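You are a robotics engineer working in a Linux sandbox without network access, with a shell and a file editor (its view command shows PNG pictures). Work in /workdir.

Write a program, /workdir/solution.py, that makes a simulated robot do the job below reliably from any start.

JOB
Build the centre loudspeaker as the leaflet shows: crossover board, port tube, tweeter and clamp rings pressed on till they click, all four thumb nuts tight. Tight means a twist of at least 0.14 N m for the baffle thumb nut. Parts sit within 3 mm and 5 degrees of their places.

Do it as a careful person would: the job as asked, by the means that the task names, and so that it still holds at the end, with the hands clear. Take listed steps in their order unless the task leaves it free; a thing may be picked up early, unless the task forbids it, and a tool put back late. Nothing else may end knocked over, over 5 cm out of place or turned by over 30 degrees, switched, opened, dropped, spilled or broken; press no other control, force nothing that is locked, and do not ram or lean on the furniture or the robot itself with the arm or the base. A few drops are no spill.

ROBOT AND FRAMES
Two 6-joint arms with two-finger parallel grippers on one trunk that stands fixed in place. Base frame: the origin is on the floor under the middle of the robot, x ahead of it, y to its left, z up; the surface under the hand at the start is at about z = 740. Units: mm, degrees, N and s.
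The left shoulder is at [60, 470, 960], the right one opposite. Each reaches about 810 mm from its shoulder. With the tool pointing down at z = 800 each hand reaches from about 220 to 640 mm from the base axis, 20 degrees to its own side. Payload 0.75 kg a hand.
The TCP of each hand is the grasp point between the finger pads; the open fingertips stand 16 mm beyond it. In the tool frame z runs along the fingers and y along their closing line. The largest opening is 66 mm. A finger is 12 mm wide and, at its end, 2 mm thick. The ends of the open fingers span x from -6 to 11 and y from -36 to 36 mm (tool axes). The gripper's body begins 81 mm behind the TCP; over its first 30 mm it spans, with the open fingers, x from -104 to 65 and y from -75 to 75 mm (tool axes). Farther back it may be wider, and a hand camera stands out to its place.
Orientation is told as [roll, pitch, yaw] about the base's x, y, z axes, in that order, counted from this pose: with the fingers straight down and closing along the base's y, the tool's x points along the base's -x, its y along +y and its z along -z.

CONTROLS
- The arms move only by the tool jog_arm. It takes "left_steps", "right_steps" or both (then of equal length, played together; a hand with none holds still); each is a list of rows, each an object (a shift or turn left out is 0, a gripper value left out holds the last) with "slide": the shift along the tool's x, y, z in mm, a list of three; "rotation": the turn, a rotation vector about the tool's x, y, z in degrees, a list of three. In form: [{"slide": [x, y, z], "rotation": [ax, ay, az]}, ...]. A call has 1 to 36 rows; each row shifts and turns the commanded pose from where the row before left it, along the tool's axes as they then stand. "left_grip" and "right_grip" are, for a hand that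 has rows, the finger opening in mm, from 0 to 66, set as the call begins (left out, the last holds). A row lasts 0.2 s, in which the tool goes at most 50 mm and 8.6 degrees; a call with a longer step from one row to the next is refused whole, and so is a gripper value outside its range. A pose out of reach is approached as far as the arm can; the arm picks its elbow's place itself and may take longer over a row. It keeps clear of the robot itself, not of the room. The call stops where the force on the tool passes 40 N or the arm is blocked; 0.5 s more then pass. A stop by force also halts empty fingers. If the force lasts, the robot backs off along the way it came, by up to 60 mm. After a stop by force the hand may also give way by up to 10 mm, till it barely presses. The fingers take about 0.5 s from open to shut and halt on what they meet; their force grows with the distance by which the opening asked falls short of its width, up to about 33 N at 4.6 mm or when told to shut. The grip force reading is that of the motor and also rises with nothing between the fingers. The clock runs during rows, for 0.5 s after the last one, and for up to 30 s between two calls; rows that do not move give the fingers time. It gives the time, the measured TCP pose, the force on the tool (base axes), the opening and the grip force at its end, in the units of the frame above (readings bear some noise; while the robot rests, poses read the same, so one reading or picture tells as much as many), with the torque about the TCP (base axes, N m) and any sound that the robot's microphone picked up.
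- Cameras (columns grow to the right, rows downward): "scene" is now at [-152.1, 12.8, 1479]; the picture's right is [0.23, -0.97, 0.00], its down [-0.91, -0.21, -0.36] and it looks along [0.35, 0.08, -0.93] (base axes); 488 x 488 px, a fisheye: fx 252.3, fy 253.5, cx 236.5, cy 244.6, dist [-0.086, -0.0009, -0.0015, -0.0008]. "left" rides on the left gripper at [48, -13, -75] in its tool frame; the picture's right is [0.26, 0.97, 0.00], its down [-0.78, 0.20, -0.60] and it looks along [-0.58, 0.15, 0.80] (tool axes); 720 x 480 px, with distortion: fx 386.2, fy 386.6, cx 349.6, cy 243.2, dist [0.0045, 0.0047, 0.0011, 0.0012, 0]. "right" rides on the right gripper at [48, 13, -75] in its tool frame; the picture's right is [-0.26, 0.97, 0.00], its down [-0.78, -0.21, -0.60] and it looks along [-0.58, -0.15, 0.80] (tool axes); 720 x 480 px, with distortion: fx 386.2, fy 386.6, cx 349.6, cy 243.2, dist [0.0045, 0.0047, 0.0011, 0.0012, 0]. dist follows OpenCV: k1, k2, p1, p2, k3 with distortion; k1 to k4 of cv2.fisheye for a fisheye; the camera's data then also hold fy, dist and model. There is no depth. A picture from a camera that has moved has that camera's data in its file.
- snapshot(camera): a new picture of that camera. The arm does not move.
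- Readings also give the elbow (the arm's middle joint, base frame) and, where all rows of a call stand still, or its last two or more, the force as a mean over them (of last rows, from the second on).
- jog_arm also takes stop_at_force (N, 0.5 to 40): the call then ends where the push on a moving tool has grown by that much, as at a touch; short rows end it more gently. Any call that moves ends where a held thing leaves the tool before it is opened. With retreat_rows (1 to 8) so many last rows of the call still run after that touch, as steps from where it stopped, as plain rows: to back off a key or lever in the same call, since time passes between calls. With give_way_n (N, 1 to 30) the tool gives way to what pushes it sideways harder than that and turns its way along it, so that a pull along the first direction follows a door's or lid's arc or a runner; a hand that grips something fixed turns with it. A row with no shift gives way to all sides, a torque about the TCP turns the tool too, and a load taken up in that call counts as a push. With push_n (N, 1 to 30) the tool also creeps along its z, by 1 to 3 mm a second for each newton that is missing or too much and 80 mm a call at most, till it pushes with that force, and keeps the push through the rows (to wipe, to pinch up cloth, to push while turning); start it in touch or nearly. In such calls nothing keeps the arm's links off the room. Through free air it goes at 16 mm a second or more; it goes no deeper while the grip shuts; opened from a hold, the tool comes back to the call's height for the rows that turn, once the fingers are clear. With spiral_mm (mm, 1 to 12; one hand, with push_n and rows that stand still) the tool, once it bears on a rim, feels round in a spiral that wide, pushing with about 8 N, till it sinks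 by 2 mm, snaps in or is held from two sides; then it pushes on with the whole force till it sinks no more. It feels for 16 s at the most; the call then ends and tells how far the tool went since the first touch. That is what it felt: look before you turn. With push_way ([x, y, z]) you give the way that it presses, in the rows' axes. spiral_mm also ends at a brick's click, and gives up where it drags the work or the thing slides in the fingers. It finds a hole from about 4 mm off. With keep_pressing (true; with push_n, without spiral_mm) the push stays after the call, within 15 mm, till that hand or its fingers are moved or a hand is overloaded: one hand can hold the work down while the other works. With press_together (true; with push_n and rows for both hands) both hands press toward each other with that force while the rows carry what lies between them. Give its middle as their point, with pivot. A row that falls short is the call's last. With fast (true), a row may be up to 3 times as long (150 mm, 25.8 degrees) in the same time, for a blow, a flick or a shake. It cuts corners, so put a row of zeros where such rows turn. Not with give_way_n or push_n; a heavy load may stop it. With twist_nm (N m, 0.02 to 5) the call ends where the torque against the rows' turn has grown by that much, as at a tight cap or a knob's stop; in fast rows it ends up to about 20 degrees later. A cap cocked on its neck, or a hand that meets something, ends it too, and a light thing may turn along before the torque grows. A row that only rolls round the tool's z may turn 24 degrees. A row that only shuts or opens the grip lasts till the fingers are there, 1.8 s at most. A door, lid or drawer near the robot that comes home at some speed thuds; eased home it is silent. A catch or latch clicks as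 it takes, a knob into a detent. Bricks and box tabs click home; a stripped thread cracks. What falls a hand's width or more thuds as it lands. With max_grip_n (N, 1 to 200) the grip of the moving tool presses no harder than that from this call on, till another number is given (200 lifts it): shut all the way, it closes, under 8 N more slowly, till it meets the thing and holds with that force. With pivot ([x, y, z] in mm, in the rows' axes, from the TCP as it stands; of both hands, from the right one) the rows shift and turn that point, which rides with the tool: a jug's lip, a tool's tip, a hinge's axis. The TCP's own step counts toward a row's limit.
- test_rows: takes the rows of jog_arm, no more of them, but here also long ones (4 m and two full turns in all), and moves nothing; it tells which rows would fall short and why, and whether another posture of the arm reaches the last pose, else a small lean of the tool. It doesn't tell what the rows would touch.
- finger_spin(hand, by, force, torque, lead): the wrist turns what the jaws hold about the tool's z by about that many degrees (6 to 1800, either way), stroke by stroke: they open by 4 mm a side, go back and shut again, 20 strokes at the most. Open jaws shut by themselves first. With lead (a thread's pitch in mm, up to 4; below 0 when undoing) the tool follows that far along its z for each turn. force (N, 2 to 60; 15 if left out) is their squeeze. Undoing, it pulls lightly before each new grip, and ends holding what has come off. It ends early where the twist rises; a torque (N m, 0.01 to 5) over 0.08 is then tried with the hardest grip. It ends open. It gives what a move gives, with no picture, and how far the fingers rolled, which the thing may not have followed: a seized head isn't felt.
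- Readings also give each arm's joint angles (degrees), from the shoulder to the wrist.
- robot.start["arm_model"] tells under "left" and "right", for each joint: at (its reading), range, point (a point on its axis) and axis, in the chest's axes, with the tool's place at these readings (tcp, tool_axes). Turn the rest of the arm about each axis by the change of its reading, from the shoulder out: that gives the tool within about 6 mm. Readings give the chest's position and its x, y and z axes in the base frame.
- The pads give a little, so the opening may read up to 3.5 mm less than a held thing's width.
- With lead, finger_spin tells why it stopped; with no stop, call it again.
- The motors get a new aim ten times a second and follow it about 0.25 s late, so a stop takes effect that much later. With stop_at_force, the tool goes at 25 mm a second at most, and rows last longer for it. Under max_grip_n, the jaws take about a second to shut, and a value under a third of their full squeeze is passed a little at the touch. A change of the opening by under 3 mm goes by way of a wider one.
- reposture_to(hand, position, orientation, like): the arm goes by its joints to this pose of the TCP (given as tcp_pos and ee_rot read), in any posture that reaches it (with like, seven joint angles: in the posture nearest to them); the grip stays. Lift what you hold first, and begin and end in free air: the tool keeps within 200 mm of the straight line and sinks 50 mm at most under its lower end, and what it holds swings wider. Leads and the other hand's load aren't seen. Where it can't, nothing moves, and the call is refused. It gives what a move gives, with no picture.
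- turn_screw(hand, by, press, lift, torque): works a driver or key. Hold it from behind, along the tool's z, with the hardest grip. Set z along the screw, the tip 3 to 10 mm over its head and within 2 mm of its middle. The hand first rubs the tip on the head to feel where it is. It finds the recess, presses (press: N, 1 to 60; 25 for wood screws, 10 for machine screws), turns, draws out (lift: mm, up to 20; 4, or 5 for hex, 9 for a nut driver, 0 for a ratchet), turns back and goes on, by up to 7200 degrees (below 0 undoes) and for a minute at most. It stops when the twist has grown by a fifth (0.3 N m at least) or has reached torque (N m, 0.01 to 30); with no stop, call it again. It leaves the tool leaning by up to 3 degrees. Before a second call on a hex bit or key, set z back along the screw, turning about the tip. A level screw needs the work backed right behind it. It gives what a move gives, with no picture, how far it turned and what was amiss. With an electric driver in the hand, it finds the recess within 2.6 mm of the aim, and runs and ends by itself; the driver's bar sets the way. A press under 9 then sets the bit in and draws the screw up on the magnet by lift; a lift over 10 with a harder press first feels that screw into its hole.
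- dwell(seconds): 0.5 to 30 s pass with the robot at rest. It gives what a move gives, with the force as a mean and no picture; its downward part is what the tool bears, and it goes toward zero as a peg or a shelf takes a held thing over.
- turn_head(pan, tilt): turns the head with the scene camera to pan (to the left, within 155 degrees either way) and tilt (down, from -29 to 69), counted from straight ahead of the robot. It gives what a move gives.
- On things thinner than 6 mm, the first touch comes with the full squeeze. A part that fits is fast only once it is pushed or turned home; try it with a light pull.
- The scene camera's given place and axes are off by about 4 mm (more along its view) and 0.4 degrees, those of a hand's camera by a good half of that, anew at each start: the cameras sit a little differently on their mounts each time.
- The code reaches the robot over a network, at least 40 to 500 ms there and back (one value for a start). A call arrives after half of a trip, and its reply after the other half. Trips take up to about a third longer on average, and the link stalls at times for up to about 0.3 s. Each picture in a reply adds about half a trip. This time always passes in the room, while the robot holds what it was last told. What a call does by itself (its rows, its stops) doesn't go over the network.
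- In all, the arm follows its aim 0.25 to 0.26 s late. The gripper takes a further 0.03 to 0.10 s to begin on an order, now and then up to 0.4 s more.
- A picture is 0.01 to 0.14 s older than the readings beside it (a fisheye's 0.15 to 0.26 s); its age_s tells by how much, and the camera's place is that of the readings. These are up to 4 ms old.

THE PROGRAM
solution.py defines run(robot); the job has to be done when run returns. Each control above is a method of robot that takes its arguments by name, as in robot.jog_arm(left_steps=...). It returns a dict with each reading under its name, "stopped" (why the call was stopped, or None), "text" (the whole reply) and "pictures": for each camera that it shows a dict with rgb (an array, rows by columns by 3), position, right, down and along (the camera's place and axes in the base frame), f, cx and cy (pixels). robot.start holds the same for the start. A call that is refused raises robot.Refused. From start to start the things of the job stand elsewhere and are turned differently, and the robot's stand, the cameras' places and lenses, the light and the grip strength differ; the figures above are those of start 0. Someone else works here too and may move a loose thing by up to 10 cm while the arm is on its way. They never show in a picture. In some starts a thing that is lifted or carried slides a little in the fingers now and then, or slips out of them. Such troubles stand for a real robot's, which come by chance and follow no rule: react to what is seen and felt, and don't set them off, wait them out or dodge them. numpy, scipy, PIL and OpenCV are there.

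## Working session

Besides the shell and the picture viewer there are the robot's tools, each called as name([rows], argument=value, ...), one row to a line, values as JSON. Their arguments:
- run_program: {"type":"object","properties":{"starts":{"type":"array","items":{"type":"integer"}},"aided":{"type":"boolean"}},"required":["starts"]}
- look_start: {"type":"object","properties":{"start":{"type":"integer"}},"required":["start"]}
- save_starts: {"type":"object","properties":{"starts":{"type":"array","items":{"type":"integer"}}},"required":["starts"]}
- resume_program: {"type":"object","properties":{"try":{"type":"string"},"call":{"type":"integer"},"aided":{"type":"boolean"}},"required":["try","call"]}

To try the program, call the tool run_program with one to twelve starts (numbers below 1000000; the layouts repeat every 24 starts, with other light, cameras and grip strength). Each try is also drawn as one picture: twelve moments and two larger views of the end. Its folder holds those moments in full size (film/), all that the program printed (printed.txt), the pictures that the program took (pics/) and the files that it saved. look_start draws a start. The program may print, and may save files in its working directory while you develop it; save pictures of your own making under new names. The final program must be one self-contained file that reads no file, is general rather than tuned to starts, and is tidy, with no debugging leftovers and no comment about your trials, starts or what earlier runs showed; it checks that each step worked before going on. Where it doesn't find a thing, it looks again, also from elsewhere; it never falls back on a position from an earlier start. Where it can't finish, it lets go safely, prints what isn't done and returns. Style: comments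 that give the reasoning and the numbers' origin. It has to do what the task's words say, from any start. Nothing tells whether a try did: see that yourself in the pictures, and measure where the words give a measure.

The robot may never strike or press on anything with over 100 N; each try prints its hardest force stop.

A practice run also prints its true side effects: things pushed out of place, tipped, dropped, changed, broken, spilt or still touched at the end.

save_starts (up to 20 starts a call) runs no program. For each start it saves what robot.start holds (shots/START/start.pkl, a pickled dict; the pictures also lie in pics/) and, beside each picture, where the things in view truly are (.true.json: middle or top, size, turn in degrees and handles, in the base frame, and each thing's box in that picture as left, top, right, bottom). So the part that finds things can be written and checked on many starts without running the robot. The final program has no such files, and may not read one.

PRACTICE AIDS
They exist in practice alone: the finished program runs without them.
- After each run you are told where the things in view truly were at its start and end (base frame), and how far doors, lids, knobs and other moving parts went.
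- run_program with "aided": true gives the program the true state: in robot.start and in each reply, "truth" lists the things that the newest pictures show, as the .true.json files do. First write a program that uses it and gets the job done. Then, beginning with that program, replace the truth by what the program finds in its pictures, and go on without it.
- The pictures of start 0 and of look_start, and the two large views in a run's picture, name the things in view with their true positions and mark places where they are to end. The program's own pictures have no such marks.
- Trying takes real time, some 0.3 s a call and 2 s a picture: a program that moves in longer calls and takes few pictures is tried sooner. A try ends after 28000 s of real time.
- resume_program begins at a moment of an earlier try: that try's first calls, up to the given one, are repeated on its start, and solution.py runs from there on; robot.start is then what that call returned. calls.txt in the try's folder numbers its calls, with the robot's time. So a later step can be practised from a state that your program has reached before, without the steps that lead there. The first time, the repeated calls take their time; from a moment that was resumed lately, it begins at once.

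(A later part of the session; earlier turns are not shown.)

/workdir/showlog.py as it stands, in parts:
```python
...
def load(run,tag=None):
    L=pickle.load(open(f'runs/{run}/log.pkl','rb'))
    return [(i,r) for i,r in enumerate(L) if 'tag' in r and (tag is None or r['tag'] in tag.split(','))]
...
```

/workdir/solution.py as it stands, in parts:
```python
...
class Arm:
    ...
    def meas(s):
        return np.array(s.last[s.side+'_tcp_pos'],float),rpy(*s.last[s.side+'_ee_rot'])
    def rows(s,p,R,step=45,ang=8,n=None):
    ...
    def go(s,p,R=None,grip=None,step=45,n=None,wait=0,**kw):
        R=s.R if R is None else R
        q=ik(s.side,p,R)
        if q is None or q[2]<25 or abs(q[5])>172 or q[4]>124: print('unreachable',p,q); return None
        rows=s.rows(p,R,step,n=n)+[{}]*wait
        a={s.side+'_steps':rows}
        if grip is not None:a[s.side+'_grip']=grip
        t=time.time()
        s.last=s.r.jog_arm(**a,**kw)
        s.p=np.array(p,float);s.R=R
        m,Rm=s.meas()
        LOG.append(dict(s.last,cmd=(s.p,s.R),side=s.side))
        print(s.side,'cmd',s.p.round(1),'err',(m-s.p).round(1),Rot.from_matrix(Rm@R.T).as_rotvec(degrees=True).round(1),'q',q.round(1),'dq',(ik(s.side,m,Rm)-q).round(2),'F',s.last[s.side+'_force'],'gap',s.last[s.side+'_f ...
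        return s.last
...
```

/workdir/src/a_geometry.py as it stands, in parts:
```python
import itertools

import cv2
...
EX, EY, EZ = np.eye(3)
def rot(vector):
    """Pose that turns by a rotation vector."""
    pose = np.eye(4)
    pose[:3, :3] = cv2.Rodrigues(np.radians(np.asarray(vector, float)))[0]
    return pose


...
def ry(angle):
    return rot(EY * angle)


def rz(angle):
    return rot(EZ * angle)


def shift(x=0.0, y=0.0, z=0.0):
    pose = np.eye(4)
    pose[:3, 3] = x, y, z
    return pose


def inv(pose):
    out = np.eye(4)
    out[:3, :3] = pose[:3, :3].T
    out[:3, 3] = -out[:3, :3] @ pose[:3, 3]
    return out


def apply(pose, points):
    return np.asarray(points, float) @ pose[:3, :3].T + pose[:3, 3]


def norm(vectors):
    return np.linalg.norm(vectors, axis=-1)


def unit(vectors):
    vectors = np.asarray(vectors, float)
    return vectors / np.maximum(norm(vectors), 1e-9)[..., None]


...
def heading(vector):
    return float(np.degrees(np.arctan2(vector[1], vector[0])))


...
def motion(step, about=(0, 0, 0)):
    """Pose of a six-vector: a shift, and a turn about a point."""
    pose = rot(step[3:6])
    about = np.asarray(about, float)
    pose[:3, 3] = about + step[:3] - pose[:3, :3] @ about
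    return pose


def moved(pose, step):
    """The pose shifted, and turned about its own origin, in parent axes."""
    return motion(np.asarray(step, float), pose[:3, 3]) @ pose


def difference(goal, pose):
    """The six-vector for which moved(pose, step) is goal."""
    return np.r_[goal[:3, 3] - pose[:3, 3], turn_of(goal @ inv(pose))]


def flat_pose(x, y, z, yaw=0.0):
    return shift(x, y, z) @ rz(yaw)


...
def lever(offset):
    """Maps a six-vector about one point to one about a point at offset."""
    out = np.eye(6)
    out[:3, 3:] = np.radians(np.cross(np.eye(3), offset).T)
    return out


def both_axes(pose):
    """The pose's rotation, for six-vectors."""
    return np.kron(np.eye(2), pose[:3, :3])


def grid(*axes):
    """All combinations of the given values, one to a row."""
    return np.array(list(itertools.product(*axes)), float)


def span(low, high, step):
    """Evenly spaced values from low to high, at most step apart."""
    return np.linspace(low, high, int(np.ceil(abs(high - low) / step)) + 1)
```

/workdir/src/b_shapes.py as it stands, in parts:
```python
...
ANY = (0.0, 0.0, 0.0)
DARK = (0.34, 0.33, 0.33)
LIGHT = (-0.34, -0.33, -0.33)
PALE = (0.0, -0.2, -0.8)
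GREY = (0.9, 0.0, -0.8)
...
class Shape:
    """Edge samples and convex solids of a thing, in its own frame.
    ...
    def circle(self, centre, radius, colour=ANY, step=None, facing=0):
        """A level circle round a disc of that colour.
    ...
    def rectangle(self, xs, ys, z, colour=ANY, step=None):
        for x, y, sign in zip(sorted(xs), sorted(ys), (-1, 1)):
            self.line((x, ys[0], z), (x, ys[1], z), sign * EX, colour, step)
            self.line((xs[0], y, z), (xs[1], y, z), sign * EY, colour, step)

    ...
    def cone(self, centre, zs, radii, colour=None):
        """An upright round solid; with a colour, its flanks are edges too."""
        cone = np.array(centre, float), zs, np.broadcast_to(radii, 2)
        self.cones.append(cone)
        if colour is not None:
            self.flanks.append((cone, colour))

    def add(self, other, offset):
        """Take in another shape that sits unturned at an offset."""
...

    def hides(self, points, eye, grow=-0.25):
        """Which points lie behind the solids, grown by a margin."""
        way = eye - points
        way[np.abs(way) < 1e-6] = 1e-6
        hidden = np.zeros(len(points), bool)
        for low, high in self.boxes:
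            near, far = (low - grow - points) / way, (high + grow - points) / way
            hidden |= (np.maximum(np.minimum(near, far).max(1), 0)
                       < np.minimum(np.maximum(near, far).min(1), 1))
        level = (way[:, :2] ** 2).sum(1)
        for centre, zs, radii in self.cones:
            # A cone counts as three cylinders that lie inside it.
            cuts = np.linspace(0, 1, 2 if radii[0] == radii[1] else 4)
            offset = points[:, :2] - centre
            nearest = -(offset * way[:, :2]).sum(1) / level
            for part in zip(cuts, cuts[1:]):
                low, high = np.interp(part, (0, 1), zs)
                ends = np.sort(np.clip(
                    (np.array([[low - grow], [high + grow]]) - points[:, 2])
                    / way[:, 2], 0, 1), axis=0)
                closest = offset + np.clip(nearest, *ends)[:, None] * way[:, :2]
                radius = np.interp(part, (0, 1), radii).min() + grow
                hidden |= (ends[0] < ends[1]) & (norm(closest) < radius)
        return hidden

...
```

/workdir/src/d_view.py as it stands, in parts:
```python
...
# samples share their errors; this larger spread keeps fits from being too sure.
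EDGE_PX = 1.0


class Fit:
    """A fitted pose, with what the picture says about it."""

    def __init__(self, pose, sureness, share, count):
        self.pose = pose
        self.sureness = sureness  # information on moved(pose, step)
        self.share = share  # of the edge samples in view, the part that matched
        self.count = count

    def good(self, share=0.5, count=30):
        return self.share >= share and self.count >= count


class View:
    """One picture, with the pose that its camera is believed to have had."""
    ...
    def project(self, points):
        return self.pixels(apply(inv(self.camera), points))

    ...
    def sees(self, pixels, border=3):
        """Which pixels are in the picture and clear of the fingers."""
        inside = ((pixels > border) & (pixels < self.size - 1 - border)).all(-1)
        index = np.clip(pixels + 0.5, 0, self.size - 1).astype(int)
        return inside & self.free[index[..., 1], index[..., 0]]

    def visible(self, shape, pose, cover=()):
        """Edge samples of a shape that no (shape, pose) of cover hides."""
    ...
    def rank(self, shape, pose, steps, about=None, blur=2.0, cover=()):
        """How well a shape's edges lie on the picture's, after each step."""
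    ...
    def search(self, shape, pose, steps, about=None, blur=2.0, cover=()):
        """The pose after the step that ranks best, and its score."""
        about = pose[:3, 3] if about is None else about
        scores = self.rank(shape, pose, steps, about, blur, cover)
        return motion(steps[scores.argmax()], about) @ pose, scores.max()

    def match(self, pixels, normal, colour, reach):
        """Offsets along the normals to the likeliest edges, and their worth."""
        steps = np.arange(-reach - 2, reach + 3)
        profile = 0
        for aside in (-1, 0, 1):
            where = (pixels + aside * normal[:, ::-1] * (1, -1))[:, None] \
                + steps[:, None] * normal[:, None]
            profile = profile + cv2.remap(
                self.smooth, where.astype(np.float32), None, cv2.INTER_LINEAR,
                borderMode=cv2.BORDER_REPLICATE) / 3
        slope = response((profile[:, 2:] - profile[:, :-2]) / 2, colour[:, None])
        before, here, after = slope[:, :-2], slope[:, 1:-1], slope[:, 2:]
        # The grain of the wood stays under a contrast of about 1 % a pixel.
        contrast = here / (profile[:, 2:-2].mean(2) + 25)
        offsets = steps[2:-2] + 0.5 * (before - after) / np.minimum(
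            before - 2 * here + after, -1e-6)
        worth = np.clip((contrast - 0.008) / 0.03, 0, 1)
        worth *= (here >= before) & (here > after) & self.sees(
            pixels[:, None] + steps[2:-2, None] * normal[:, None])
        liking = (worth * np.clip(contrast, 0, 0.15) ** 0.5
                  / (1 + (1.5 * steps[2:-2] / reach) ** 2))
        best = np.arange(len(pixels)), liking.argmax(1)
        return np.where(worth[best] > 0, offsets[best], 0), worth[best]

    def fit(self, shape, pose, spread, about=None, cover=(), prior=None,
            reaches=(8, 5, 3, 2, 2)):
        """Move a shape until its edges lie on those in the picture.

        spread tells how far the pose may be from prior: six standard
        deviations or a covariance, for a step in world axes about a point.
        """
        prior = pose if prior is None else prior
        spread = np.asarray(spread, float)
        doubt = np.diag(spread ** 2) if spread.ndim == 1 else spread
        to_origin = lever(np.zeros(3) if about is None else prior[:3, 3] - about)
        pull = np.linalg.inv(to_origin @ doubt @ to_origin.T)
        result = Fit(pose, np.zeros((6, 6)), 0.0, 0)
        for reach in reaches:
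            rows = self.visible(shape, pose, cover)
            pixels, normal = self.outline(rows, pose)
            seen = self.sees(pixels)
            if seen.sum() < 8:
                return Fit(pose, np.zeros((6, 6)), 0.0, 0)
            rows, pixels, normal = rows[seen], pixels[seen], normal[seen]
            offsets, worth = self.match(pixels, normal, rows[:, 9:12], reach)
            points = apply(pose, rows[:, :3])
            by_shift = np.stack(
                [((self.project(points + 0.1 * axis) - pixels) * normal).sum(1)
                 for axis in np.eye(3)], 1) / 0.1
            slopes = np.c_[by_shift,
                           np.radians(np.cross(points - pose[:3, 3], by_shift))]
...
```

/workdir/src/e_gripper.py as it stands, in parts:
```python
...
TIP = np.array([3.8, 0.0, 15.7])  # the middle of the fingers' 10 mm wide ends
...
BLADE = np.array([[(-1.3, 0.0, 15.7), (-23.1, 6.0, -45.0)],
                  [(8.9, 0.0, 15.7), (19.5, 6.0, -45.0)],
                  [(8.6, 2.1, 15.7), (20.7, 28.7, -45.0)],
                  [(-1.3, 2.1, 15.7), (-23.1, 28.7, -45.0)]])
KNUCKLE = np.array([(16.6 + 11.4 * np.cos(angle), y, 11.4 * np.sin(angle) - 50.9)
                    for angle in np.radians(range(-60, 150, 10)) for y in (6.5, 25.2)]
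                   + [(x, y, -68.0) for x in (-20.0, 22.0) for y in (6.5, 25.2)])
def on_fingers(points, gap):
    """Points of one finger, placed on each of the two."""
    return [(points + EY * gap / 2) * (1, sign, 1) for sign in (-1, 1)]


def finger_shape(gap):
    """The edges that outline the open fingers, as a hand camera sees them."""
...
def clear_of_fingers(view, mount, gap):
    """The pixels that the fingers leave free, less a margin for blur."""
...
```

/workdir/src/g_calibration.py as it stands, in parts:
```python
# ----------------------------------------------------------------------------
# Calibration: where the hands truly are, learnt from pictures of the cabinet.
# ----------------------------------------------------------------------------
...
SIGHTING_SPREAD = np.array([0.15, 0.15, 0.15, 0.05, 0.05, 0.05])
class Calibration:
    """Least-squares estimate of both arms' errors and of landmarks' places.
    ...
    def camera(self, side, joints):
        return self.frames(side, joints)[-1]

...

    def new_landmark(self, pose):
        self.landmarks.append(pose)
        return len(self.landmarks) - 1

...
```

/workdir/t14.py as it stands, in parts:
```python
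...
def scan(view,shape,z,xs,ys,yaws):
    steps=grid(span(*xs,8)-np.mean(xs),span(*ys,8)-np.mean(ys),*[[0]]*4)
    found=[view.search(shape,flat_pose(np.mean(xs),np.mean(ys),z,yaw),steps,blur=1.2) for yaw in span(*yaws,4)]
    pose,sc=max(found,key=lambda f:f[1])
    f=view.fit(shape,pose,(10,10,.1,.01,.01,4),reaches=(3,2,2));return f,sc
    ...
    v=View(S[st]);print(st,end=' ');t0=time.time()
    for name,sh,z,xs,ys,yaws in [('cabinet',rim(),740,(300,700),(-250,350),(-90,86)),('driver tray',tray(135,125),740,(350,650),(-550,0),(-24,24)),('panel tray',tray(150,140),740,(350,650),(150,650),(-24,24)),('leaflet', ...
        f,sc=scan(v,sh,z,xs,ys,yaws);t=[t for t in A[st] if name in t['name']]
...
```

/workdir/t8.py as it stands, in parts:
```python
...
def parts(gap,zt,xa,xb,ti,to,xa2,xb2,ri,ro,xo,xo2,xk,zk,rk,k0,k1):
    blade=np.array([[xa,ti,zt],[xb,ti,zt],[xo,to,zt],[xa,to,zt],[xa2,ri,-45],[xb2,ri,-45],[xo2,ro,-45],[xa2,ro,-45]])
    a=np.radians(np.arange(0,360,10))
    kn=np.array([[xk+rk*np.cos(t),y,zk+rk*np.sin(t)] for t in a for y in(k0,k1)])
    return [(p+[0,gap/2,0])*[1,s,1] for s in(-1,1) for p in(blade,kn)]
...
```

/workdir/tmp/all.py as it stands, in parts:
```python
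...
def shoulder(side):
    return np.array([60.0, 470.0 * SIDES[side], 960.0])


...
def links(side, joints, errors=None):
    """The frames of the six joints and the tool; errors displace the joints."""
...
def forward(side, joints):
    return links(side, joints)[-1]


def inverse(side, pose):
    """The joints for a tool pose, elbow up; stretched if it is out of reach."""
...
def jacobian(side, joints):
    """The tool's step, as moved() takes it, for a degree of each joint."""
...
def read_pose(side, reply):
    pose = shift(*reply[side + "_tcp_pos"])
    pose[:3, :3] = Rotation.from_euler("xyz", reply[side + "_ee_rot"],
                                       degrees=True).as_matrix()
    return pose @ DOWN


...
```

```bash
cd /workdir; python3 - <<'E'
s=open('src/b_shapes.py').read()
s=s.replace('''    def hides(self''','''    def distance(self, points):
        """How far each point is from the nearest solid; below 0 inside one."""
        nearest = np.full(len(points), np.inf)
        excesses = [np.maximum(low - points, points - high)
                    for low, high in self.boxes]
        for centre, zs, radii in self.cones:
            z = points[:, 2]
            excesses.append(np.c_[
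                norm(points[:, :2] - centre) - np.interp(z, zs, radii),
                np.maximum(zs[0] - z, z - zs[1])])
        for excess in excesses:
            nearest = np.minimum(nearest, norm(np.maximum(excess, 0))
                                 + np.minimum(excess.max(1), 0))
        return nearest

    @functools.cached_property
    def bounds(self):
        """The lowest and the highest corner of a box round the solids."""
        corners = np.vstack(self.boxes + [
            [np.r_[centre - max(radii), zs[0]], np.r_[centre + max(radii), zs[1]]]
            for centre, zs, radii in self.cones])
        return corners.min(0), corners.max(0)

    def hides(self''')
open('src/b_shapes.py','w').write(s)
s=open('src/a_geometry.py').read().replace("import itertools\n","import functools\nimport itertools\n");open('src/a_geometry.py','w').write(s)
s=open('src/d_view.py').read()
s=s.replace('''    def match(self''','''    def scan(self, shape, z, xs, ys, yaws):
        """The best fit of a large, level thing anywhere in a region."""
        middle = np.mean(xs), np.mean(ys)
        steps = grid(span(*xs, 10) - middle[0], span(*ys, 10) - middle[1], *[[0]] * 4)
        pose, _ = max((self.search(shape, flat_pose(*middle, z, yaw), steps, blur=1.3)
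                       for yaw in span(*yaws, 5)), key=lambda found: found[1])
        return self.fit(shape, pose, (10, 10, 0.1, 0.01, 0.01, 4), reaches=(3, 2, 2))

    def locate(self, shape, pose, spread, cover=(), tries=3):
        """Fit a shape that may be too far off for its edges to be matched.

        Poses drawn from its spread are ranked on a blurred picture, then
        ever closer round the best ones on a sharper picture.
        """
        doubt = covariance(spread)
        steps = SCATTER @ np.linalg.cholesky(doubt).T
        points = apply(pose, self.visible(shape, pose, cover)[:, :3])
        points = points[self.sees(self.project(points))]
        if len(points) < 8:
            return Fit(pose)
        astray = np.mean([norm(self.project(apply(motion(step, pose[:3, 3]), points))
                               - self.project(points)) for step in steps[:30]])
        blur = 4.0 if astray > 15 else 2.0
        scores = self.rank(shape, pose, steps, blur=blur, cover=cover)
        fits = []
        for step in steps[np.argsort(-scores)[:tries]]:
            guess = moved(pose, step)
            for pixels, blur in ((6, 2.0), (2, 1.3)):
                if astray > 1.5 * pixels:
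                    guess, _ = self.search(shape, guess, steps[:400] * pixels / astray,
                                           blur=blur, cover=cover)
            fits.append(self.fit(shape, guess, doubt, cover, pose, (5, 3, 3, 2, 2)))
        return max(fits, key=lambda fit: fit.share * fit.count ** 0.3)

    def match(self''')
s=s.replace('''    def fit(self, shape, pose, spread, about=None, cover=(), prior=None,''','''    def fit(self, shape, pose, spread, cover=(), prior=None,''')
s=s.replace('''        deviations or a covariance, for a step in world axes about a point.
''','''        deviations or a covariance, of a step as moved() takes it.
''')
s=s.replace('''        spread = np.asarray(spread, float)
        doubt = np.diag(spread ** 2) if spread.ndim == 1 else spread
        to_origin = lever(np.zeros(3) if about is None else prior[:3, 3] - about)
        pull = np.linalg.inv(to_origin @ doubt @ to_origin.T)
        result = Fit(pose, np.zeros((6, 6)), 0.0, 0)
''','''        pull = np.linalg.inv(covariance(spread))
        result = Fit(pose)
''').replace("return Fit(pose, np.zeros((6, 6)), 0.0, 0)","return Fit(pose)")
s=s.replace("def __init__(self, pose, sureness, share, count):","def __init__(self, pose, sureness=np.zeros((6, 6)), share=0.0, count=0):")
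s=s.replace('''EDGE_PX = 1.0
''','''EDGE_PX = 1.0
# Steps to try, in standard deviations; the first is no step at all.
SCATTER = np.vstack([np.zeros(6), np.random.default_rng(0).normal(0, 1.2, (1500, 6))])
''')
s+='''def covariance(spread):
    spread = np.asarray(spread, float)
    return np.diag(spread ** 2) if spread.ndim == 1 else spread


'''
open('src/d_view.py','w').write(s)
s=open('src/e_gripper.py').read()
s+='''@functools.lru_cache(maxsize=None)
def gripper_points(side, gap):
    """Points all over the gripper's surface, to measure its clearance by."""
    rings = BLADE[:, 0] + np.linspace(0, 1, 12)[:, None, None] ** 1.4 * (
        BLADE[:, 1] - BLADE[:, 0])
    finger = np.vstack([(rings + part * (np.roll(rings, 1, 1) - rings)).reshape(-1, 3)
                        for part in (0, 1 / 3, 2 / 3)] + [KNUCKLE[::5]])
    points = on_fingers(finger, gap)
    eye = -13 * SIDES[side]
    # The slide rail, the hand camera, the bracket opposite it, and the wrist.
    for xs, ys, zs, step in (((-25, 25), (-75, 75), (-110, -70), 13),
                             ((25, 66), (eye - 11, eye + 11), (-92, -66), 12),
                             ((-104, -30), (-25, 25), (-150, -92), 20),
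                             ((-35, 35), (-40, 40), (-230, -110), 35)):
        box = grid(*(span(*ends, step) for ends in (xs, ys, zs)))
        points.append(box[((box == box[0]) | (box == box[-1])).any(1)])
    return np.vstack(points)


'''
open('src/e_gripper.py','w').write(s)
s=open('src/g_calibration.py').read()
s=s.replace('''    def new_landmark''','''    def spread(self, side, joints, point):
        """Covariance of where a thing at a point will seem to be."""
        slopes = self.slopes(side, joints, point)
        return slopes @ self.doubt[:slopes.shape[1], :slopes.shape[1]] @ slopes.T

    def new_landmark''')
open('src/g_calibration.py','w').write(s)
E
cat > src/f_parts.py <<'E'
# ----------------------------------------------------------------------------
# The things of the job, each with its origin in the middle of its underside.
# The sizes are measured from calibrated hand-camera pictures of the parts.
# ----------------------------------------------------------------------------

TABLE = 740.0
RIM = 74.9  # the height of the cabinet's walls
STUDS = grid((-134.2, 134.2), (-44.1, 44.1))
STUD_TOP = 96.0


def cabinet_shape():
    """The open cabinet; its x points away from the terminals."""
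    shape = Shape(4.0)
    shape.rectangle((-145, 145), (-54.9, 54.9), RIM, step=8)
    shape.rectangle((-136.4, 136.4), (-46.25, 46.25), RIM, step=6)
    shape.box((-145, 145), (-55, 55), (0, 9.5))
    shape.box((-157, -145), (-18, 18), (24, 36))  # terminals
    for sign in (-1, 1):
        shape.box((-145, 145), (sign * 46.25, sign * 54.9), (0, RIM))
        shape.box((sign * 136.4, sign * 145), (-54.9, 54.9), (0, RIM))
        for x in (-83.1, -67.0):  # rails
            shape.box((x - 3.1, x + 3.1), (sign * 42, sign * 46.25), (10, 71), DARK)
        for x in (5, 55):  # posts
            shape.circle((x, sign * 20, 14.4), 4.5, PALE)
    for x in (-58.5, -11.5, 71.5, 118.5):  # ribs
        shape.box((x - 2.2, x + 2.2), (-46.25, 46.25), (10, 13.9), DARK)
    for stud in STUDS:
        shape.cone(stud, (RIM + 6, STUD_TOP - 1.5), 2.9, ANY)
        shape.circle((*stud, STUD_TOP), 2.1, facing=1)
        signs = np.r_[np.sign(stud), 1]
        inner, outer = signs * (125.3, 35.25, RIM), signs * (136.4, 46.25, 0)
        shape.box(*zip(inner, outer))  # corner block
        shape.line(inner, (outer[0], inner[1], RIM), -signs * EY)
        shape.line(inner, (inner[0], outer[1], RIM), -signs * EX)
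    return shape


def rim_shape():
    """The cabinet as the head sees it: a bright rim round shaded walls."""
    shape = Shape(8.0)
    shape.rectangle((-136, 136), (-46, 46), RIM, DARK)
    shape.rectangle((-145, 145), (-55, 55), RIM, LIGHT)
    shape.rectangle((-145, 145), (-55, 55), 0, DARK)
    shape.box((-145, 145), (-55, 55), (0, RIM - 1))
    return shape


def tray_shape(x, y):
    shape = Shape(8.0)
    shape.rectangle((-x, x), (-y, y), 8, GREY)
    shape.box((-x, x), (-y, y), (0, 6))
    for sign in (-1, 1):
        shape.box((sign * (x - 3), sign * x), (-y, y), (0, 8))
        shape.box((-x, x), (sign * (y - 3), sign * y), (0, 8))
    return shape


def leaflet_shape():
    """The leaflet on its stand, leaning back along x from its bottom edge."""
    shape = Shape(10.0)
    corners = [(0, -210, 3), (0, 210, 3), (120, 210, 262), (120, -210, 262)]
    for n, outward in enumerate((-EZ, EY, EZ, -EY)):
        shape.line(corners[n], corners[(n + 1) % 4], outward, PALE)
    for part in np.arange(10) / 10:
        shape.box((120 * part + 13, 190), (-209, 209), (0, 262 * part + 26))
    return shape


CABINET = cabinet_shape()


E
cat > src/h_world.py <<'E'
# ----------------------------------------------------------------------------
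# What is known to be on the bench.
# ----------------------------------------------------------------------------


class Trouble(Exception):
    """Something went wrong that another try may put right."""


class Thing:
    def __init__(self, name, shape, pose):
        self.name = name
        self.shape = shape
        self.pose = pose

    def distance(self, points, within=40.0):
        """The least distance of the points from the thing, up to a limit."""
        local = apply(inv(self.pose), points)
        low, high = self.shape.bounds
        local = local[((local > low - within) & (local < high + within)).all(1)]
        return min(self.shape.distance(local).min(), within) if len(local) else within


class World:
    def __init__(self):
        self.things = []

    def clearance(self, points, but=(), within=40.0):
        """The least distance of the points from the table and the things."""
        return min([points[:, 2].min() - TABLE, within]
                   + [thing.distance(points, within) for thing in self.things
                      if thing not in but])

    def cover(self, *but):
        """The things that may hide another one, as View takes them."""
        return [(thing.shape, thing.pose) for thing in self.things if thing not in but]


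E
cat > src/i_arm.py <<'E'
# ----------------------------------------------------------------------------
# One arm. Poses here are the true ones of the fingers, not the readings.
# ----------------------------------------------------------------------------

# The joints' ranges, less a margin. The elbow and the wrist stay bent: near a
# straight one, friction alone reads as a force that stops the arm.
JOINT_RANGE = np.array([(-120, 120), (-60, 66), (34, 158), (-120, 120),
                        (14, 123), (-172, 172)]).T
REACH = 580.0  # of the wrist from the shoulder; the elbow is then at 45 degrees
CRUISE = TABLE + STUD_TOP + 40  # the height at which all on the bench is cleared
ROW = np.array([45.0, 8.0])  # a row's shift and turn, just inside the limits


def dead_band(joints):
    """How far the command runs ahead of each joint, turning down and up.

    The figures come from stepping each joint to and fro. The shoulder's
    friction and sag grow with the moment of the arm's weight.
    """
    out = norm(links("left", joints)[4][:2, 3] - shoulder("left")[:2]) / REACH
    return (np.array([-0.12, -0.5 - 1.5 * out ** 3, -0.4, -0.25, -0.25, -0.1]),
            np.array([0.12, 1.2 - 0.45 * out ** 2, 0.25, 0.15, 0.25, 0.1]))


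class Arm:
    def __init__(self, robot, side, calibration, world):
        self.robot = robot
        self.side = side
        self.calibration = calibration
        self.world = world
        self.mount = calibration.mounts[side]  # the camera, seen from the fingers
        self.load = None  # the thing in the fingers
        self.hold = None  # and its pose in the tool's frame
        self.clicks = 0
        self.take(robot.start)
        self.aim = self.joints  # the joints that the motors are told to reach

    # -- Readings --

    def take(self, reply):
        self.joints = inverse(self.side, read_pose(self.side, reply))
        self.gap = reply[self.side + "_finger_gap"]
        self.force = np.array(reply.get(self.side + "_mean force",
                                        reply[self.side + "_force"]))
        self.clicks += "click" in reply["text"]
        if self.load:
            self.load.pose = self.pose() @ self.hold
        return reply

    def pose(self, joints=None):
        joints = self.joints if joints is None else joints
        return self.calibration.camera(self.side, joints) @ inv(self.mount)

    def look(self):
        """A picture from the hand camera, with its calibrated pose."""
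        view = View(self.robot.snapshot(camera=self.side)["pictures"][self.side])
        self.joints = inverse(self.side,
                              view.given @ inv(self.calibration.mounts[self.side]))
        view.side, view.joints = self.side, self.joints
        view.camera = self.calibration.camera(self.side, self.joints)
        view.free = clear_of_fingers(view, self.mount, self.gap)
        return view

    def find_fingers(self, views):
        """Learn where the camera sits from the open fingers in its pictures."""
        mount = self.calibration.mounts[self.side] @ motion(
            self.calibration.errors[self.side][6])
        shifts = []
        for view in views:
            view = copy.copy(view)
            view.camera, view.free = mount, np.ones_like(view.free)
            fit = view.locate(finger_shape(self.gap), np.eye(4),
                              (1.5, 1.5, 1.5, 0.01, 0.01, 0.01))
            if fit.good(0.7):
                shifts.append(fit.pose[:3, 3])
        if shifts:
            self.mount = shift(*-np.median(shifts, axis=0)) @ mount

    # -- Planning --

    def solve(self, pose):
        """The joint readings at which the fingers truly have a pose."""
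        asked = pose
        for _ in range(4):
            joints = inverse(self.side, asked)
            asked = pose @ inv(self.pose(joints)) @ forward(self.side, joints)
        return inverse(self.side, asked)

    def stretch(self, pose):
        return norm(pose[:3, 3] - HAND * pose[:3, 2] - shoulder(self.side))

    def reaches(self, pose, reach=REACH):
        """Whether a pose is in reach, with room for the joints' errors."""
        if self.stretch(pose) > reach:
            return False
        joints, room = inverse(self.side, pose), np.array([0, 2, 0, 10, 8, 10])
        return bool(((joints > JOINT_RANGE[0] + room)
                     & (joints < JOINT_RANGE[1] - room)).all())

    def points(self, pose, gap=None):
        """Points on the gripper at a pose, and on what it holds."""
        points = gripper_points(self.side, round(self.gap if gap is None else gap))
        if self.load and gap is None:
            points = np.vstack([points,
                                apply(self.hold, self.load.shape.samples[:, :3])])
        return apply(pose, points)

    def raised(self, pose, by):
        """The pose higher up, and drawn in as far as the reach demands."""
        pose = shift(z=by) @ pose
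        wrist = pose[:3, 3] - HAND * pose[:3, 2] - shoulder(self.side)
        excess = norm(wrist[:2]) - np.sqrt((REACH + 6) ** 2 - wrist[2] ** 2)
        return shift(*-unit(wrist[:2]) * max(excess, 0)) @ pose

    def line(self, start, goal, step=15.0):
        """Joints along a straight line between two poses."""
        change = difference(goal, start)
        count = int(max(norm(change[:3]), 3 * norm(change[3:])) / step) + 1
        return [self.solve(moved(start, change * (n + 1) / count))
                for n in range(count)]

    def sweep(self, start, goal):
        """Joints that turn evenly from start to goal, a row apart."""
        count = int(np.abs(goal - start).max() / ROW[1]) + 1
        while True:
            path = np.linspace(start, goal, count + 1)
            poses = [forward(self.side, joints) for joints in path]
            most = max((norm(difference(*pair).reshape(2, 3)) / ROW).max()
                       for pair in zip(poses, poses[1:]))
            if most < 0.95:
                return list(path[1:])
            count = int(count * most / 0.95) + 1

    def route(self, goal):
        """A way to a pose that keeps clear of all that is on the bench."""
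        def clearance(path):
            return min(self.world.clearance(self.points(self.pose(joints)),
                                            (self.load,)) for joints in path)

        start, end = self.pose(), self.solve(goal)
        direct = self.sweep(self.joints, end)
        if clearance(np.linspace(self.joints, end, 2 * len(direct) + 1)) > 25:
            return direct
        routes = []
        for extra, fold in ((0, 0), (40, 0), (40, 25), (90, 45)):
            up, over = (self.raised(pose, max(
                CRUISE + extra - self.points(pose)[:, 2].min(), 0))
                for pose in (start, goal))
            ends = self.solve(up), self.solve(over)
            middle = np.mean(ends, 0) + fold * np.array([0, -0.8, 1, 0, -0.2, 0])
            across = self.sweep(ends[0], middle) + self.sweep(middle, ends[1])
            routes.append((clearance(across), self.line(start, up, 35) + across
                           + self.line(over, goal, 25)))
            if routes[-1][0] > 22:
                break
        room, path = max(routes, key=lambda route: route[0])
        if room < 8:
            raise Trouble(f"the {self.side} hand has no free way")
        return path

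    # -- Moving --

    def jog(self, aims, grip=None, rest=0, **options):
        """Send the command through some joint values, then rest some rows."""
        rows, reply = [], None
        last = forward(self.side, self.aim)
        for aim in aims:
            aim = np.clip(aim, *JOINT_RANGE)
            change = difference(forward(self.side, aim), last)
            count = int((norm(change.reshape(2, 3)) / ROW).max()) + 1
            for _ in range(count):
                step = both_axes(last).T @ change / count
                rows.append({"slide": step[:3].tolist(), "rotation": step[3:].tolist()})
                last = moved(last, change / count)
            self.aim = aim
        rows += [{}] * rest
        if grip is not None:
            options[self.side + "_grip"] = float(grip)
        for first in range(0, len(rows), 36):
            options[self.side + "_steps"] = rows[first:first + 36]
            reply = self.take(self.robot.jog_arm(**options))
            if reply["stopped"]:
                self.aim = self.joints
                break
        return reply

    def follow(self, path, share=1.0, touching=False, **options):
        """Move through joint values, leading each joint by its dead band."""
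        aims, before = [], self.joints
        start, lead, way = self.joints, self.aim - self.joints, np.zeros(6)
        for joints in path:
            down, up = dead_band(joints)
            way = np.where(np.abs(joints - before) > 0.02, np.sign(joints - before), way)
            edge = np.where(way > 0, up, np.where(way < 0, down, lead))
            aims.append(joints + lead + share * (edge - lead))
            before = joints
        reply = self.jog(aims, **options)
        if not touching and not reply["stopped"]:
            # In free air a joint that has moved is at the edge of its dead
            # band. That tells where the command is, so no error builds up.
            lead = np.clip(self.aim - self.joints, down, up)
            self.aim = self.joints + np.where(np.abs(self.joints - start) > 0.8,
                                              edge, lead)
        return reply

    def travel(self, goal, **options):
        """Go to a pose in free air."""
        for _ in range(3):
            reply = self.follow(self.route(goal), rest=1, **options)
            if not reply["stopped"]:
                return
        raise Trouble(f"the {self.side} arm was stopped: {reply['stopped']}")

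    def glide(self, goal, step=8.0, **options):
        """Go to a pose near by on a straight line."""
        return self.follow(self.line(self.pose(), goal, step), **options)

    def settle(self, goal, point=TIP, within=(0.5, 1.5, 0.8, 0.6)):
        """Correct the pose until a point of the tool is where it should be.

        within gives the errors that pass: sideways, height, tilt and yaw.
        """
        target = apply(goal, point)
        for _ in range(8):
            pose = self.pose()
            miss = np.r_[target - apply(pose, point), difference(goal, pose)[3:]]
            if (np.abs([norm(miss[:2]), miss[2], norm(miss[3:5]), miss[5]])
                    < within).all():
                return True
            weights = 1 / np.array(within)[[0, 0, 1, 2, 2, 3]]
            slopes = weights[:, None] * (
                lever(pose[:3, :3] @ point) @ jacobian(self.side, self.joints))
            # The shoulder sticks most, so it rests if the others can do.
            step = np.linalg.lstsq(slopes * (1, 0, 1, 1, 1, 1), weights * miss,
                                   rcond=None)[0]
            if norm(slopes @ step - weights * miss) > 0.7:
                step = np.linalg.solve(slopes, weights * miss)
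            self.follow([self.joints + step], share=0.75)
        return False

    def park(self):
        """Go out of the other arm's way and out of the head's view."""
        self.travel(flat_pose(300, 540 * SIDES[self.side], 1040) @ DOWN)

    def facing(self, target, yaw, tilt, distance, pixel=(350, 140)):
        """The pose that shows a point at a pixel, in the gap of the fingers.

        The fingers lean away from the shoulder by tilt.
        """
        out = heading(np.subtract(target, shoulder(self.side)))
        pose = rz(out) @ ry(-tilt) @ rz(yaw) @ DOWN
        ray = unit([(pixel[0] - 350) / 386, (pixel[1] - 243) / 386, 1])
        return shift(*(target - apply(pose @ self.mount, ray * distance))) @ pose


E
sed -i 's/^import functools/import copy\nimport functools/' src/a_geometry.py
cat > src/k_bench.py <<'E'
# ----------------------------------------------------------------------------
# Getting to know the bench: the large things, the arms' errors, the parts.
# ----------------------------------------------------------------------------


class Bench:
    def __init__(self, robot):
        self.robot = robot
        self.world = World()
        self.calibration = Calibration({
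            side: inv(read_pose(side, robot.start))
            @ View(robot.start["pictures"][side]).given for side in SIDES})
        self.arms = [Arm(robot, side, self.calibration, self.world) for side in SIDES]
        self.cabinet = None
        self.trays = []
        self.busy = None  # the arm that is not parked

    def use(self, arm):
        """Make room for an arm."""
        if self.busy not in (None, arm):
            self.busy.park()
        self.busy = arm
        return arm

    def head_view(self, pan=0, tilt=48):
        self.use(None)
        self.robot.turn_head(pan=pan, tilt=tilt)
        self.robot.dwell(seconds=0.5)
        return View(self.robot.snapshot(camera="scene")["pictures"]["scene"])

    def find_large_things(self):
        for arm in self.arms:
            arm.find_fingers([View(self.robot.start["pictures"][arm.side])])
            arm.park()
        wanted = {
            "cabinet": (rim_shape(), (300, 700), (-300, 400), (-90, 85)),
            "driver tray": (tray_shape(135, 125), (350, 650), (-550, 0), (-25, 25)),
            "panel tray": (tray_shape(150, 140), (350, 650), (150, 650), (-25, 25)),
            "leaflet": (leaflet_shape(), (550, 900), (-250, 400), (-25, 25))}
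        found = {}
        for pan, tilt in ((0, 48), (15, 40), (-15, 56)):
            view = self.head_view(pan, tilt)
            for name in wanted.keys() - found.keys():
                shape, *region = wanted[name]
                fit = view.scan(shape, TABLE, *region)
                if fit.good(0.45):
                    found[name] = Thing(name, shape, fit.pose)
            if len(found) == len(wanted):
                break
        if "cabinet" not in found:
            raise Trouble("the cabinet is not to be seen")
        self.world.things = [found[name] for name in wanted if name in found]
        self.trays = [thing for thing in self.world.things if "tray" in thing.name]
        self.cabinet = found["cabinet"]
        self.cabinet.shape = CABINET

    def cabinet_vantages(self, arm):
        """Poses that show much of the cabinet, high enough for any error."""
        poses = []
        for x, yaw, tilt, distance in grid((-70, 0, 70), span(-140, 140, 35),
                                           (-10, 15, 40), (230, 300)):
            pose = arm.facing(apply(self.cabinet.pose, (x, 0, 40)), yaw, tilt,
                              distance, (350, 180))
            eye = apply(inv(self.cabinet.pose) @ pose, arm.mount[:3, 3])
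            if (arm.reaches(pose, REACH - 15) and abs(eye[1]) < 0.6 * eye[2]
                    and arm.points(pose)[:, 2].min() > CRUISE
                    and self.world.clearance(arm.points(pose), within=50) >= 50):
                poses.append(pose)
        return poses

    def calibrate(self):
        """Look at the cabinet from the poses that tell most about each arm."""
        seen_by_head = self.cabinet.pose
        landmark = None
        for arm in self.arms:
            self.use(arm)
            poses, views = self.cabinet_vantages(arm), []

            def news(pose):
                """What a picture from a pose would tell, less the way there."""
                joints = inverse(arm.side, pose)
                doubt = self.calibration.spread(arm.side, joints,
                                                self.cabinet.pose[:3, 3])
                return (np.linalg.slogdet(doubt + covariance(3 * SIGHTING_SPREAD))[1]
                        * bool(views) - np.abs(joints - arm.joints).max() / 300)

            for _ in range(min(14, len(poses))):
                arm.travel(poses.pop(int(np.argmax([news(pose) for pose in poses]))))
                view = arm.look()
                doubt = self.calibration.spread(arm.side, arm.joints,
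                                                self.cabinet.pose[:3, 3])
                # The head cannot tell the cabinet's two ends apart.
                turns, own = ((0, 180), 8) if landmark is None else ((0,), 2)
                doubt += covariance((own, own, 2, 0.5, 0.5, 1))
                fits = sorted((view.locate(CABINET, self.cabinet.pose @ rz(turn),
                                           doubt, tries=6) for turn in turns),
                              key=lambda fit: -fit.share)
                if not fits[0].good(0.62, 120) or any(
                        fit.share > fits[0].share - 0.08 for fit in fits[1:]):
                    continue
                if landmark is None:
                    if fits[0].pose[:3, 0] @ seen_by_head[:3, 0] < 0:
                        seen_by_head = seen_by_head @ rz(180)
                    landmark = self.calibration.new_landmark(seen_by_head)
                self.calibration.add(landmark, view, fits[0])
                self.cabinet.pose = self.calibration.landmarks[landmark]
                views.append(view)
                if len(views) == 8:
                    break
            if len(views) < 4:
                raise Trouble(f"the {arm.side} hand does not make out the cabinet")
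            arm.find_fingers(views)
        # What the head saw is off by as much as it was for the cabinet.
        self.head_error = shift(*(self.cabinet.pose - seen_by_head)[:3, 3])
        for thing in self.world.things:
            if thing is not self.cabinet:
                thing.pose = self.head_error @ thing.pose


E
cat > harness.py <<'E'
# ---- development harness (not part of the final program) ----
import pickle as _pk, io as _io, sys as _sys, time as _time, traceback as _tb, contextlib as _cl, base64 as _b64, zlib as _zl, os as _os
np.set_printoptions(suppress=True,linewidth=200,precision=2)
class Rec:
    def __init__(s,robot):
        s._r=robot;s.start=robot.start;s.Refused=robot.Refused;s.log=[('start',{},s._slim(robot.start))];s.truth=[];s._t(robot.start)
    def _slim(s,r):
        r=dict(r);r['pictures']={k:{**p,'rgb':cv2.imencode('.png',np.asarray(p['rgb']))[1] if not getattr(s._r,'fake',0) else None} for k,p in r.get('pictures',{}).items()};return r
    def _t(s,r):
        if r.get('truth'): s.truth=r['truth']
    def __getattr__(s,n):
        f=getattr(s._r,n)
        def call(**kw):
            try: r=f(**kw)
            except s.Refused as e: s.log.append((n,kw,{'refused':str(e)}));print('REFUSED',e);raise
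            s.log.append((n,kw,s._slim(r)));s._t(r)
            if r.get('stopped') or r.get('sound') or 'sound' in r.get('text',''): print('  [%d] %s stopped=%s %s'%(len(s.log)-1,n,r.get('stopped'),[l for l in r['text'].split('\n') if 'sound' in l]))
            return r
        return call
def N(): return len(REC.log)-1
class _P(_pk.Pickler):
    def persistent_id(s,o):
        if isinstance(o,Rec): return 'ROBOT'
        return _NAMED.get(id(o))
class _U(_pk.Unpickler):
    def persistent_load(s,k): return REC if k=='ROBOT' else globals()[k]
def checkpoint(obj,name):
    global _NAMED
    _NAMED={id(v):k for k,v in globals().items() if not k.startswith('_') and k!='REC' and ((isinstance(v,type) and v.__module__==Rec.__module__) or (k.isupper() and type(v).__module__==Rec.__module__))}
    b=_io.BytesIO();_P(b).dump(obj);CHECK.append((name,N(),b.getvalue()));print('== checkpoint',name,'call',N(),'real %.0f'%(_time.time()-_T0))
def restore(): return _U(_io.BytesIO(_zl.decompress(_b64.b64decode(STATE)))).load() if STATE else None
CHECK=[];FITS=[]
def _spy(name):
    f=getattr(View,name);depth=_spy.depth
    def g(s,shape,*a,**k):
        depth[0]+=1
        try: r=f(s,shape,*a,**k)
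        finally: depth[0]-=1
        if not depth[0] and hasattr(s,'_n'):
            px=s.project(apply(r.pose,s.visible(shape,r.pose,k.get('cover',a[2] if len(a)>2 and name!='scan' else ()))[:,:3]));FITS.append((s._n,px[s.sees(px)].astype(np.float16),r.share,r.count,r.pose))
        return r
    setattr(View,name,g)
_spy.depth=[0]
for _n in ('fit','locate','scan'): _spy(_n)
_vi=View.__init__
def _vinit(s,*a,**k): _vi(s,*a,**k);s._n=N()
View.__init__=_vinit
LOOKS=[];_al=Arm.look
def _look(s):
    v=_al(s);LOOKS.append(dict(n=N(),camera=v.camera,mount=s.mount,gap=s.gap,side=s.side));return v
Arm.look=_look
def run(robot):
    global REC,_T0
    REC=Rec(robot);_T0=_time.time();fake=getattr(robot,'fake',0)
    try:
        with (_cl.nullcontext() if fake else _cl.redirect_stdout(open('out.txt','w',buffering=1))):
            try: body(REC)
            except Exception: print(_tb.format_exc())
            print('END calls',N(),'real %.0f cpu %.0f'%(_time.time()-_T0,_time.process_time()))
    finally:
        if not fake: _pk.dump(dict(log=REC.log,check=CHECK,fits=FITS,looks=LOOKS),open('log.pkl','wb'))
E
cat > build.py <<'E'
"""build.py EXP [RUN CHECKPOINT] -> solution.py ; build.py final"""
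import glob,sys,pickle,base64,zlib
src=''.join(open(f).read() for f in sorted(glob.glob('/workdir/src/[a-y]_*.py')))
if sys.argv[1]=='final': src+=open('/workdir/src/z_run.py').read()
else:
    state=''
    if len(sys.argv)>2:
        c=[c for c in pickle.load(open(f'/workdir/runs/{sys.argv[2]}/log.pkl','rb'))['check'] if sys.argv[3] in (c[0],str(c[1]))][0]
        state=base64.b64encode(zlib.compress(c[2])).decode();print('call',c[1])
    src+=open('/workdir/harness.py').read()+open(sys.argv[1]).read()+'\nSTATE=%r\n'%state
compile(src,'solution.py','exec');open('/workdir/solution.py','w').write(src)
E
cat > exp1.py <<'E'
def true_things(b):
    out=[]
    for t in REC.alltruth:
        if not any(k in t['name'] for k in('nut','ring','woofer','tweeter','tube','board','pad','brace','front baffle')):continue
        s=Shape();h=np.array(t['size'])/2;s.box((-h[0],h[0]),(-h[1],h[1]),(0,t['foot_top_z'][1]-t['foot_top_z'][0]));th=Thing(t['name'],s,flat_pose(*t['centre'][:2],t['foot_top_z'][0],t['yaw']));th.t=t;out.append(th)
    return out
def body(robot):
    b=Bench(robot);b.find_large_things();print([(t.name,t.pose[:2,3]) for t in b.world.things])
    b.calibrate();K=b.calibration
    print(b.cabinet.pose,np.array([difference(K.landmarks[0],K.camera(s,q)@rel) for _,s,q,rel,_ in K.sightings]))
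    T=[]
    for n,k,r in REC.log:
        for t in r.get('truth',[]):
            if 'foot_top_z' in t and not any(u['name']==t['name'] and norm(np.subtract(u['centre'],t['centre']))<5 for u in T):T.append(t)
    REC.alltruth=T;b.T=T;P=true_things(b);b.world.things+=P
    checkpoint(b,'cal')
    rs=np.random.RandomState(0)
    for arm in b.arms[::-1]:
        b.use(arm);done=set()
        for th in sorted(P,key=lambda t:norm(t.pose[:3,3]-shoulder(arm.side))):
            key=th.name,th.t['tilt']
            if key in done or (arm.side=='left')!=any(k in th.name for k in('board','pad','brace','front')):continue
            done.add(key);c=np.array(th.t['centre']);big=max(th.t['size']);C=[]
            for i in range(400):
                p=arm.facing(c+(big>200)*rs.uniform(-90,90)*th.pose[:3,0],rs.uniform(-150,150),rs.uniform(-30,45),rs.uniform(125,170)+min(big,160)*.6,(350,135))
                e=(p@arm.mount)[:3,3]
                if arm.reaches(p,570) and b.world.clearance(arm.points(p))>20 and not any(s.hides(apply(inv(q),[c]),apply(inv(q),e),5)[0] for s,q in b.world.cover(th,*b.trays)):C.append((unit(e-c)[2],p))
            C.sort(key=lambda a:a[0])
            if len(C)<5:continue
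            for el,p in sorted([C[int(i)] for i in np.linspace(0,len(C)-1,5)],key=lambda a:inverse(arm.side,a[1])[5]*-np.sign(arm.joints[5])):
                arm.travel(p);e=difference(p,arm.pose());arm.look();LOOKS[-1]['t']=th.t;print(N(),th.name,round(el,2),e)
        for i in range(5):
            g=flat_pose(rs.uniform(300,420),SIDES[arm.side]*rs.uniform(40,200),900,rs.uniform(-90,90))@DOWN
            arm.travel(shift(z=30)@g);e0=difference(shift(z=30)@g,arm.pose());arm.glide(g);e=difference(g,arm.pose());n=N();ok=arm.settle(g);print('settle',e0,e,ok,N()-n,difference(g,arm.pose()),end=' ')
            arm.glide(shift(z=-10)@g,3);print(difference(shift(z=-10)@g,arm.pose()))
E
cat > replay.py <<'E'
"""replay.py RUN [file]: run a program offline on the recorded replies"""
import sys,pickle,cv2,numpy as np
class Done(BaseException):pass
class Fake:
    fake=1
    class Refused(Exception):pass
    def __init__(s,run,stop=None):
        s.log=pickle.load(open(f'/workdir/runs/{run}/log.pkl','rb'))['log'];s.i=0;s.start=s.fat(s.log[0][2]);s.stop=stop
    def fat(s,r): return {**r,'pictures':{k:{**p,'rgb':cv2.imdecode(p['rgb'],1)} for k,p in r['pictures'].items()}}
    def __getattr__(s,n):
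        def call(**kw):
            s.i+=1
            if s.i>=len(s.log) or s.log[s.i][0]!=n or s.i==s.stop: raise Done(s.i,n)
            if 'refused' in s.log[s.i][2]: raise s.Refused(s.log[s.i][2]['refused'])
            return s.fat(s.log[s.i][2])
        return call
if __name__=='__main__':
    f=sys.argv[2] if len(sys.argv)>2 else f'/workdir/runs/{sys.argv[1]}/solution.py'
    exec(compile(open(f).read(),f,'exec'))
    try: run(Fake(sys.argv[1]))
    except Done as e: print('replay ended',e)
E
cat > kinsim.py <<'E'
"""dry run of solution.py on an ideal arm with stale pictures, to catch slips of the pen"""
import sys,pickle
exec(compile(open('solution.py').read(),'solution.py','exec'))
L=pickle.load(open('runs/007_start1/log.pkl','rb'))
class R:
    fake=1;Refused=KeyError;start=L[0];P={s:read_pose(s,L[0]) for s in SIDES}
    def rep(s,**k):
        r=dict(L[0],pictures={})
        for a in SIDES: r[a+'_tcp_pos']=s.P[a][:3,3];r[a+'_ee_rot']=Rotation.from_matrix((s.P[a]@DOWN)[:3,:3]).as_euler('xyz',degrees=True)
        return r
    turn_head=dwell=rep
    def jog_arm(s,**k):
        for a in SIDES:
            for row in k.get(a+'_steps',[]):
                st=np.r_[row.get('slide',[0]*3),row.get('rotation',[0]*3)].astype(float);assert norm(st[:3])<50 and norm(st[3:])<8.6;s.P[a]=s.P[a]@motion(st)
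        return s.rep()
    def snapshot(s,camera): return [r for r in L if camera in r['pictures']][1]
run(R())
E
python3 build.py exp1.py && time python3 kinsim.py
```

```text
[('cabinet', array([491.47,  66.37])), ('driver tray', array([ 462.24, -231.28])), ('panel tray', array([474.59, 399.66])), ('leaflet', array([701.59,  92.81]))]
Traceback (most recent call last):
  File "solution.py", line 1293, in run
    try: body(REC)
         ~~~~^^^^^
  File "solution.py", line 1306, in body
    b.calibrate();K=b.calibration
    ~~~~~~~~~~~^^
  File "solution.py", line 1228, in calibrate
    raise Trouble(f"the {arm.side} hand does not make out the cabinet")
Trouble: the left hand does not make out the cabinet

END calls 33 real 9 cpu 9
real	0m9.328s
user	0m9.269s
sys	0m0.143s
```

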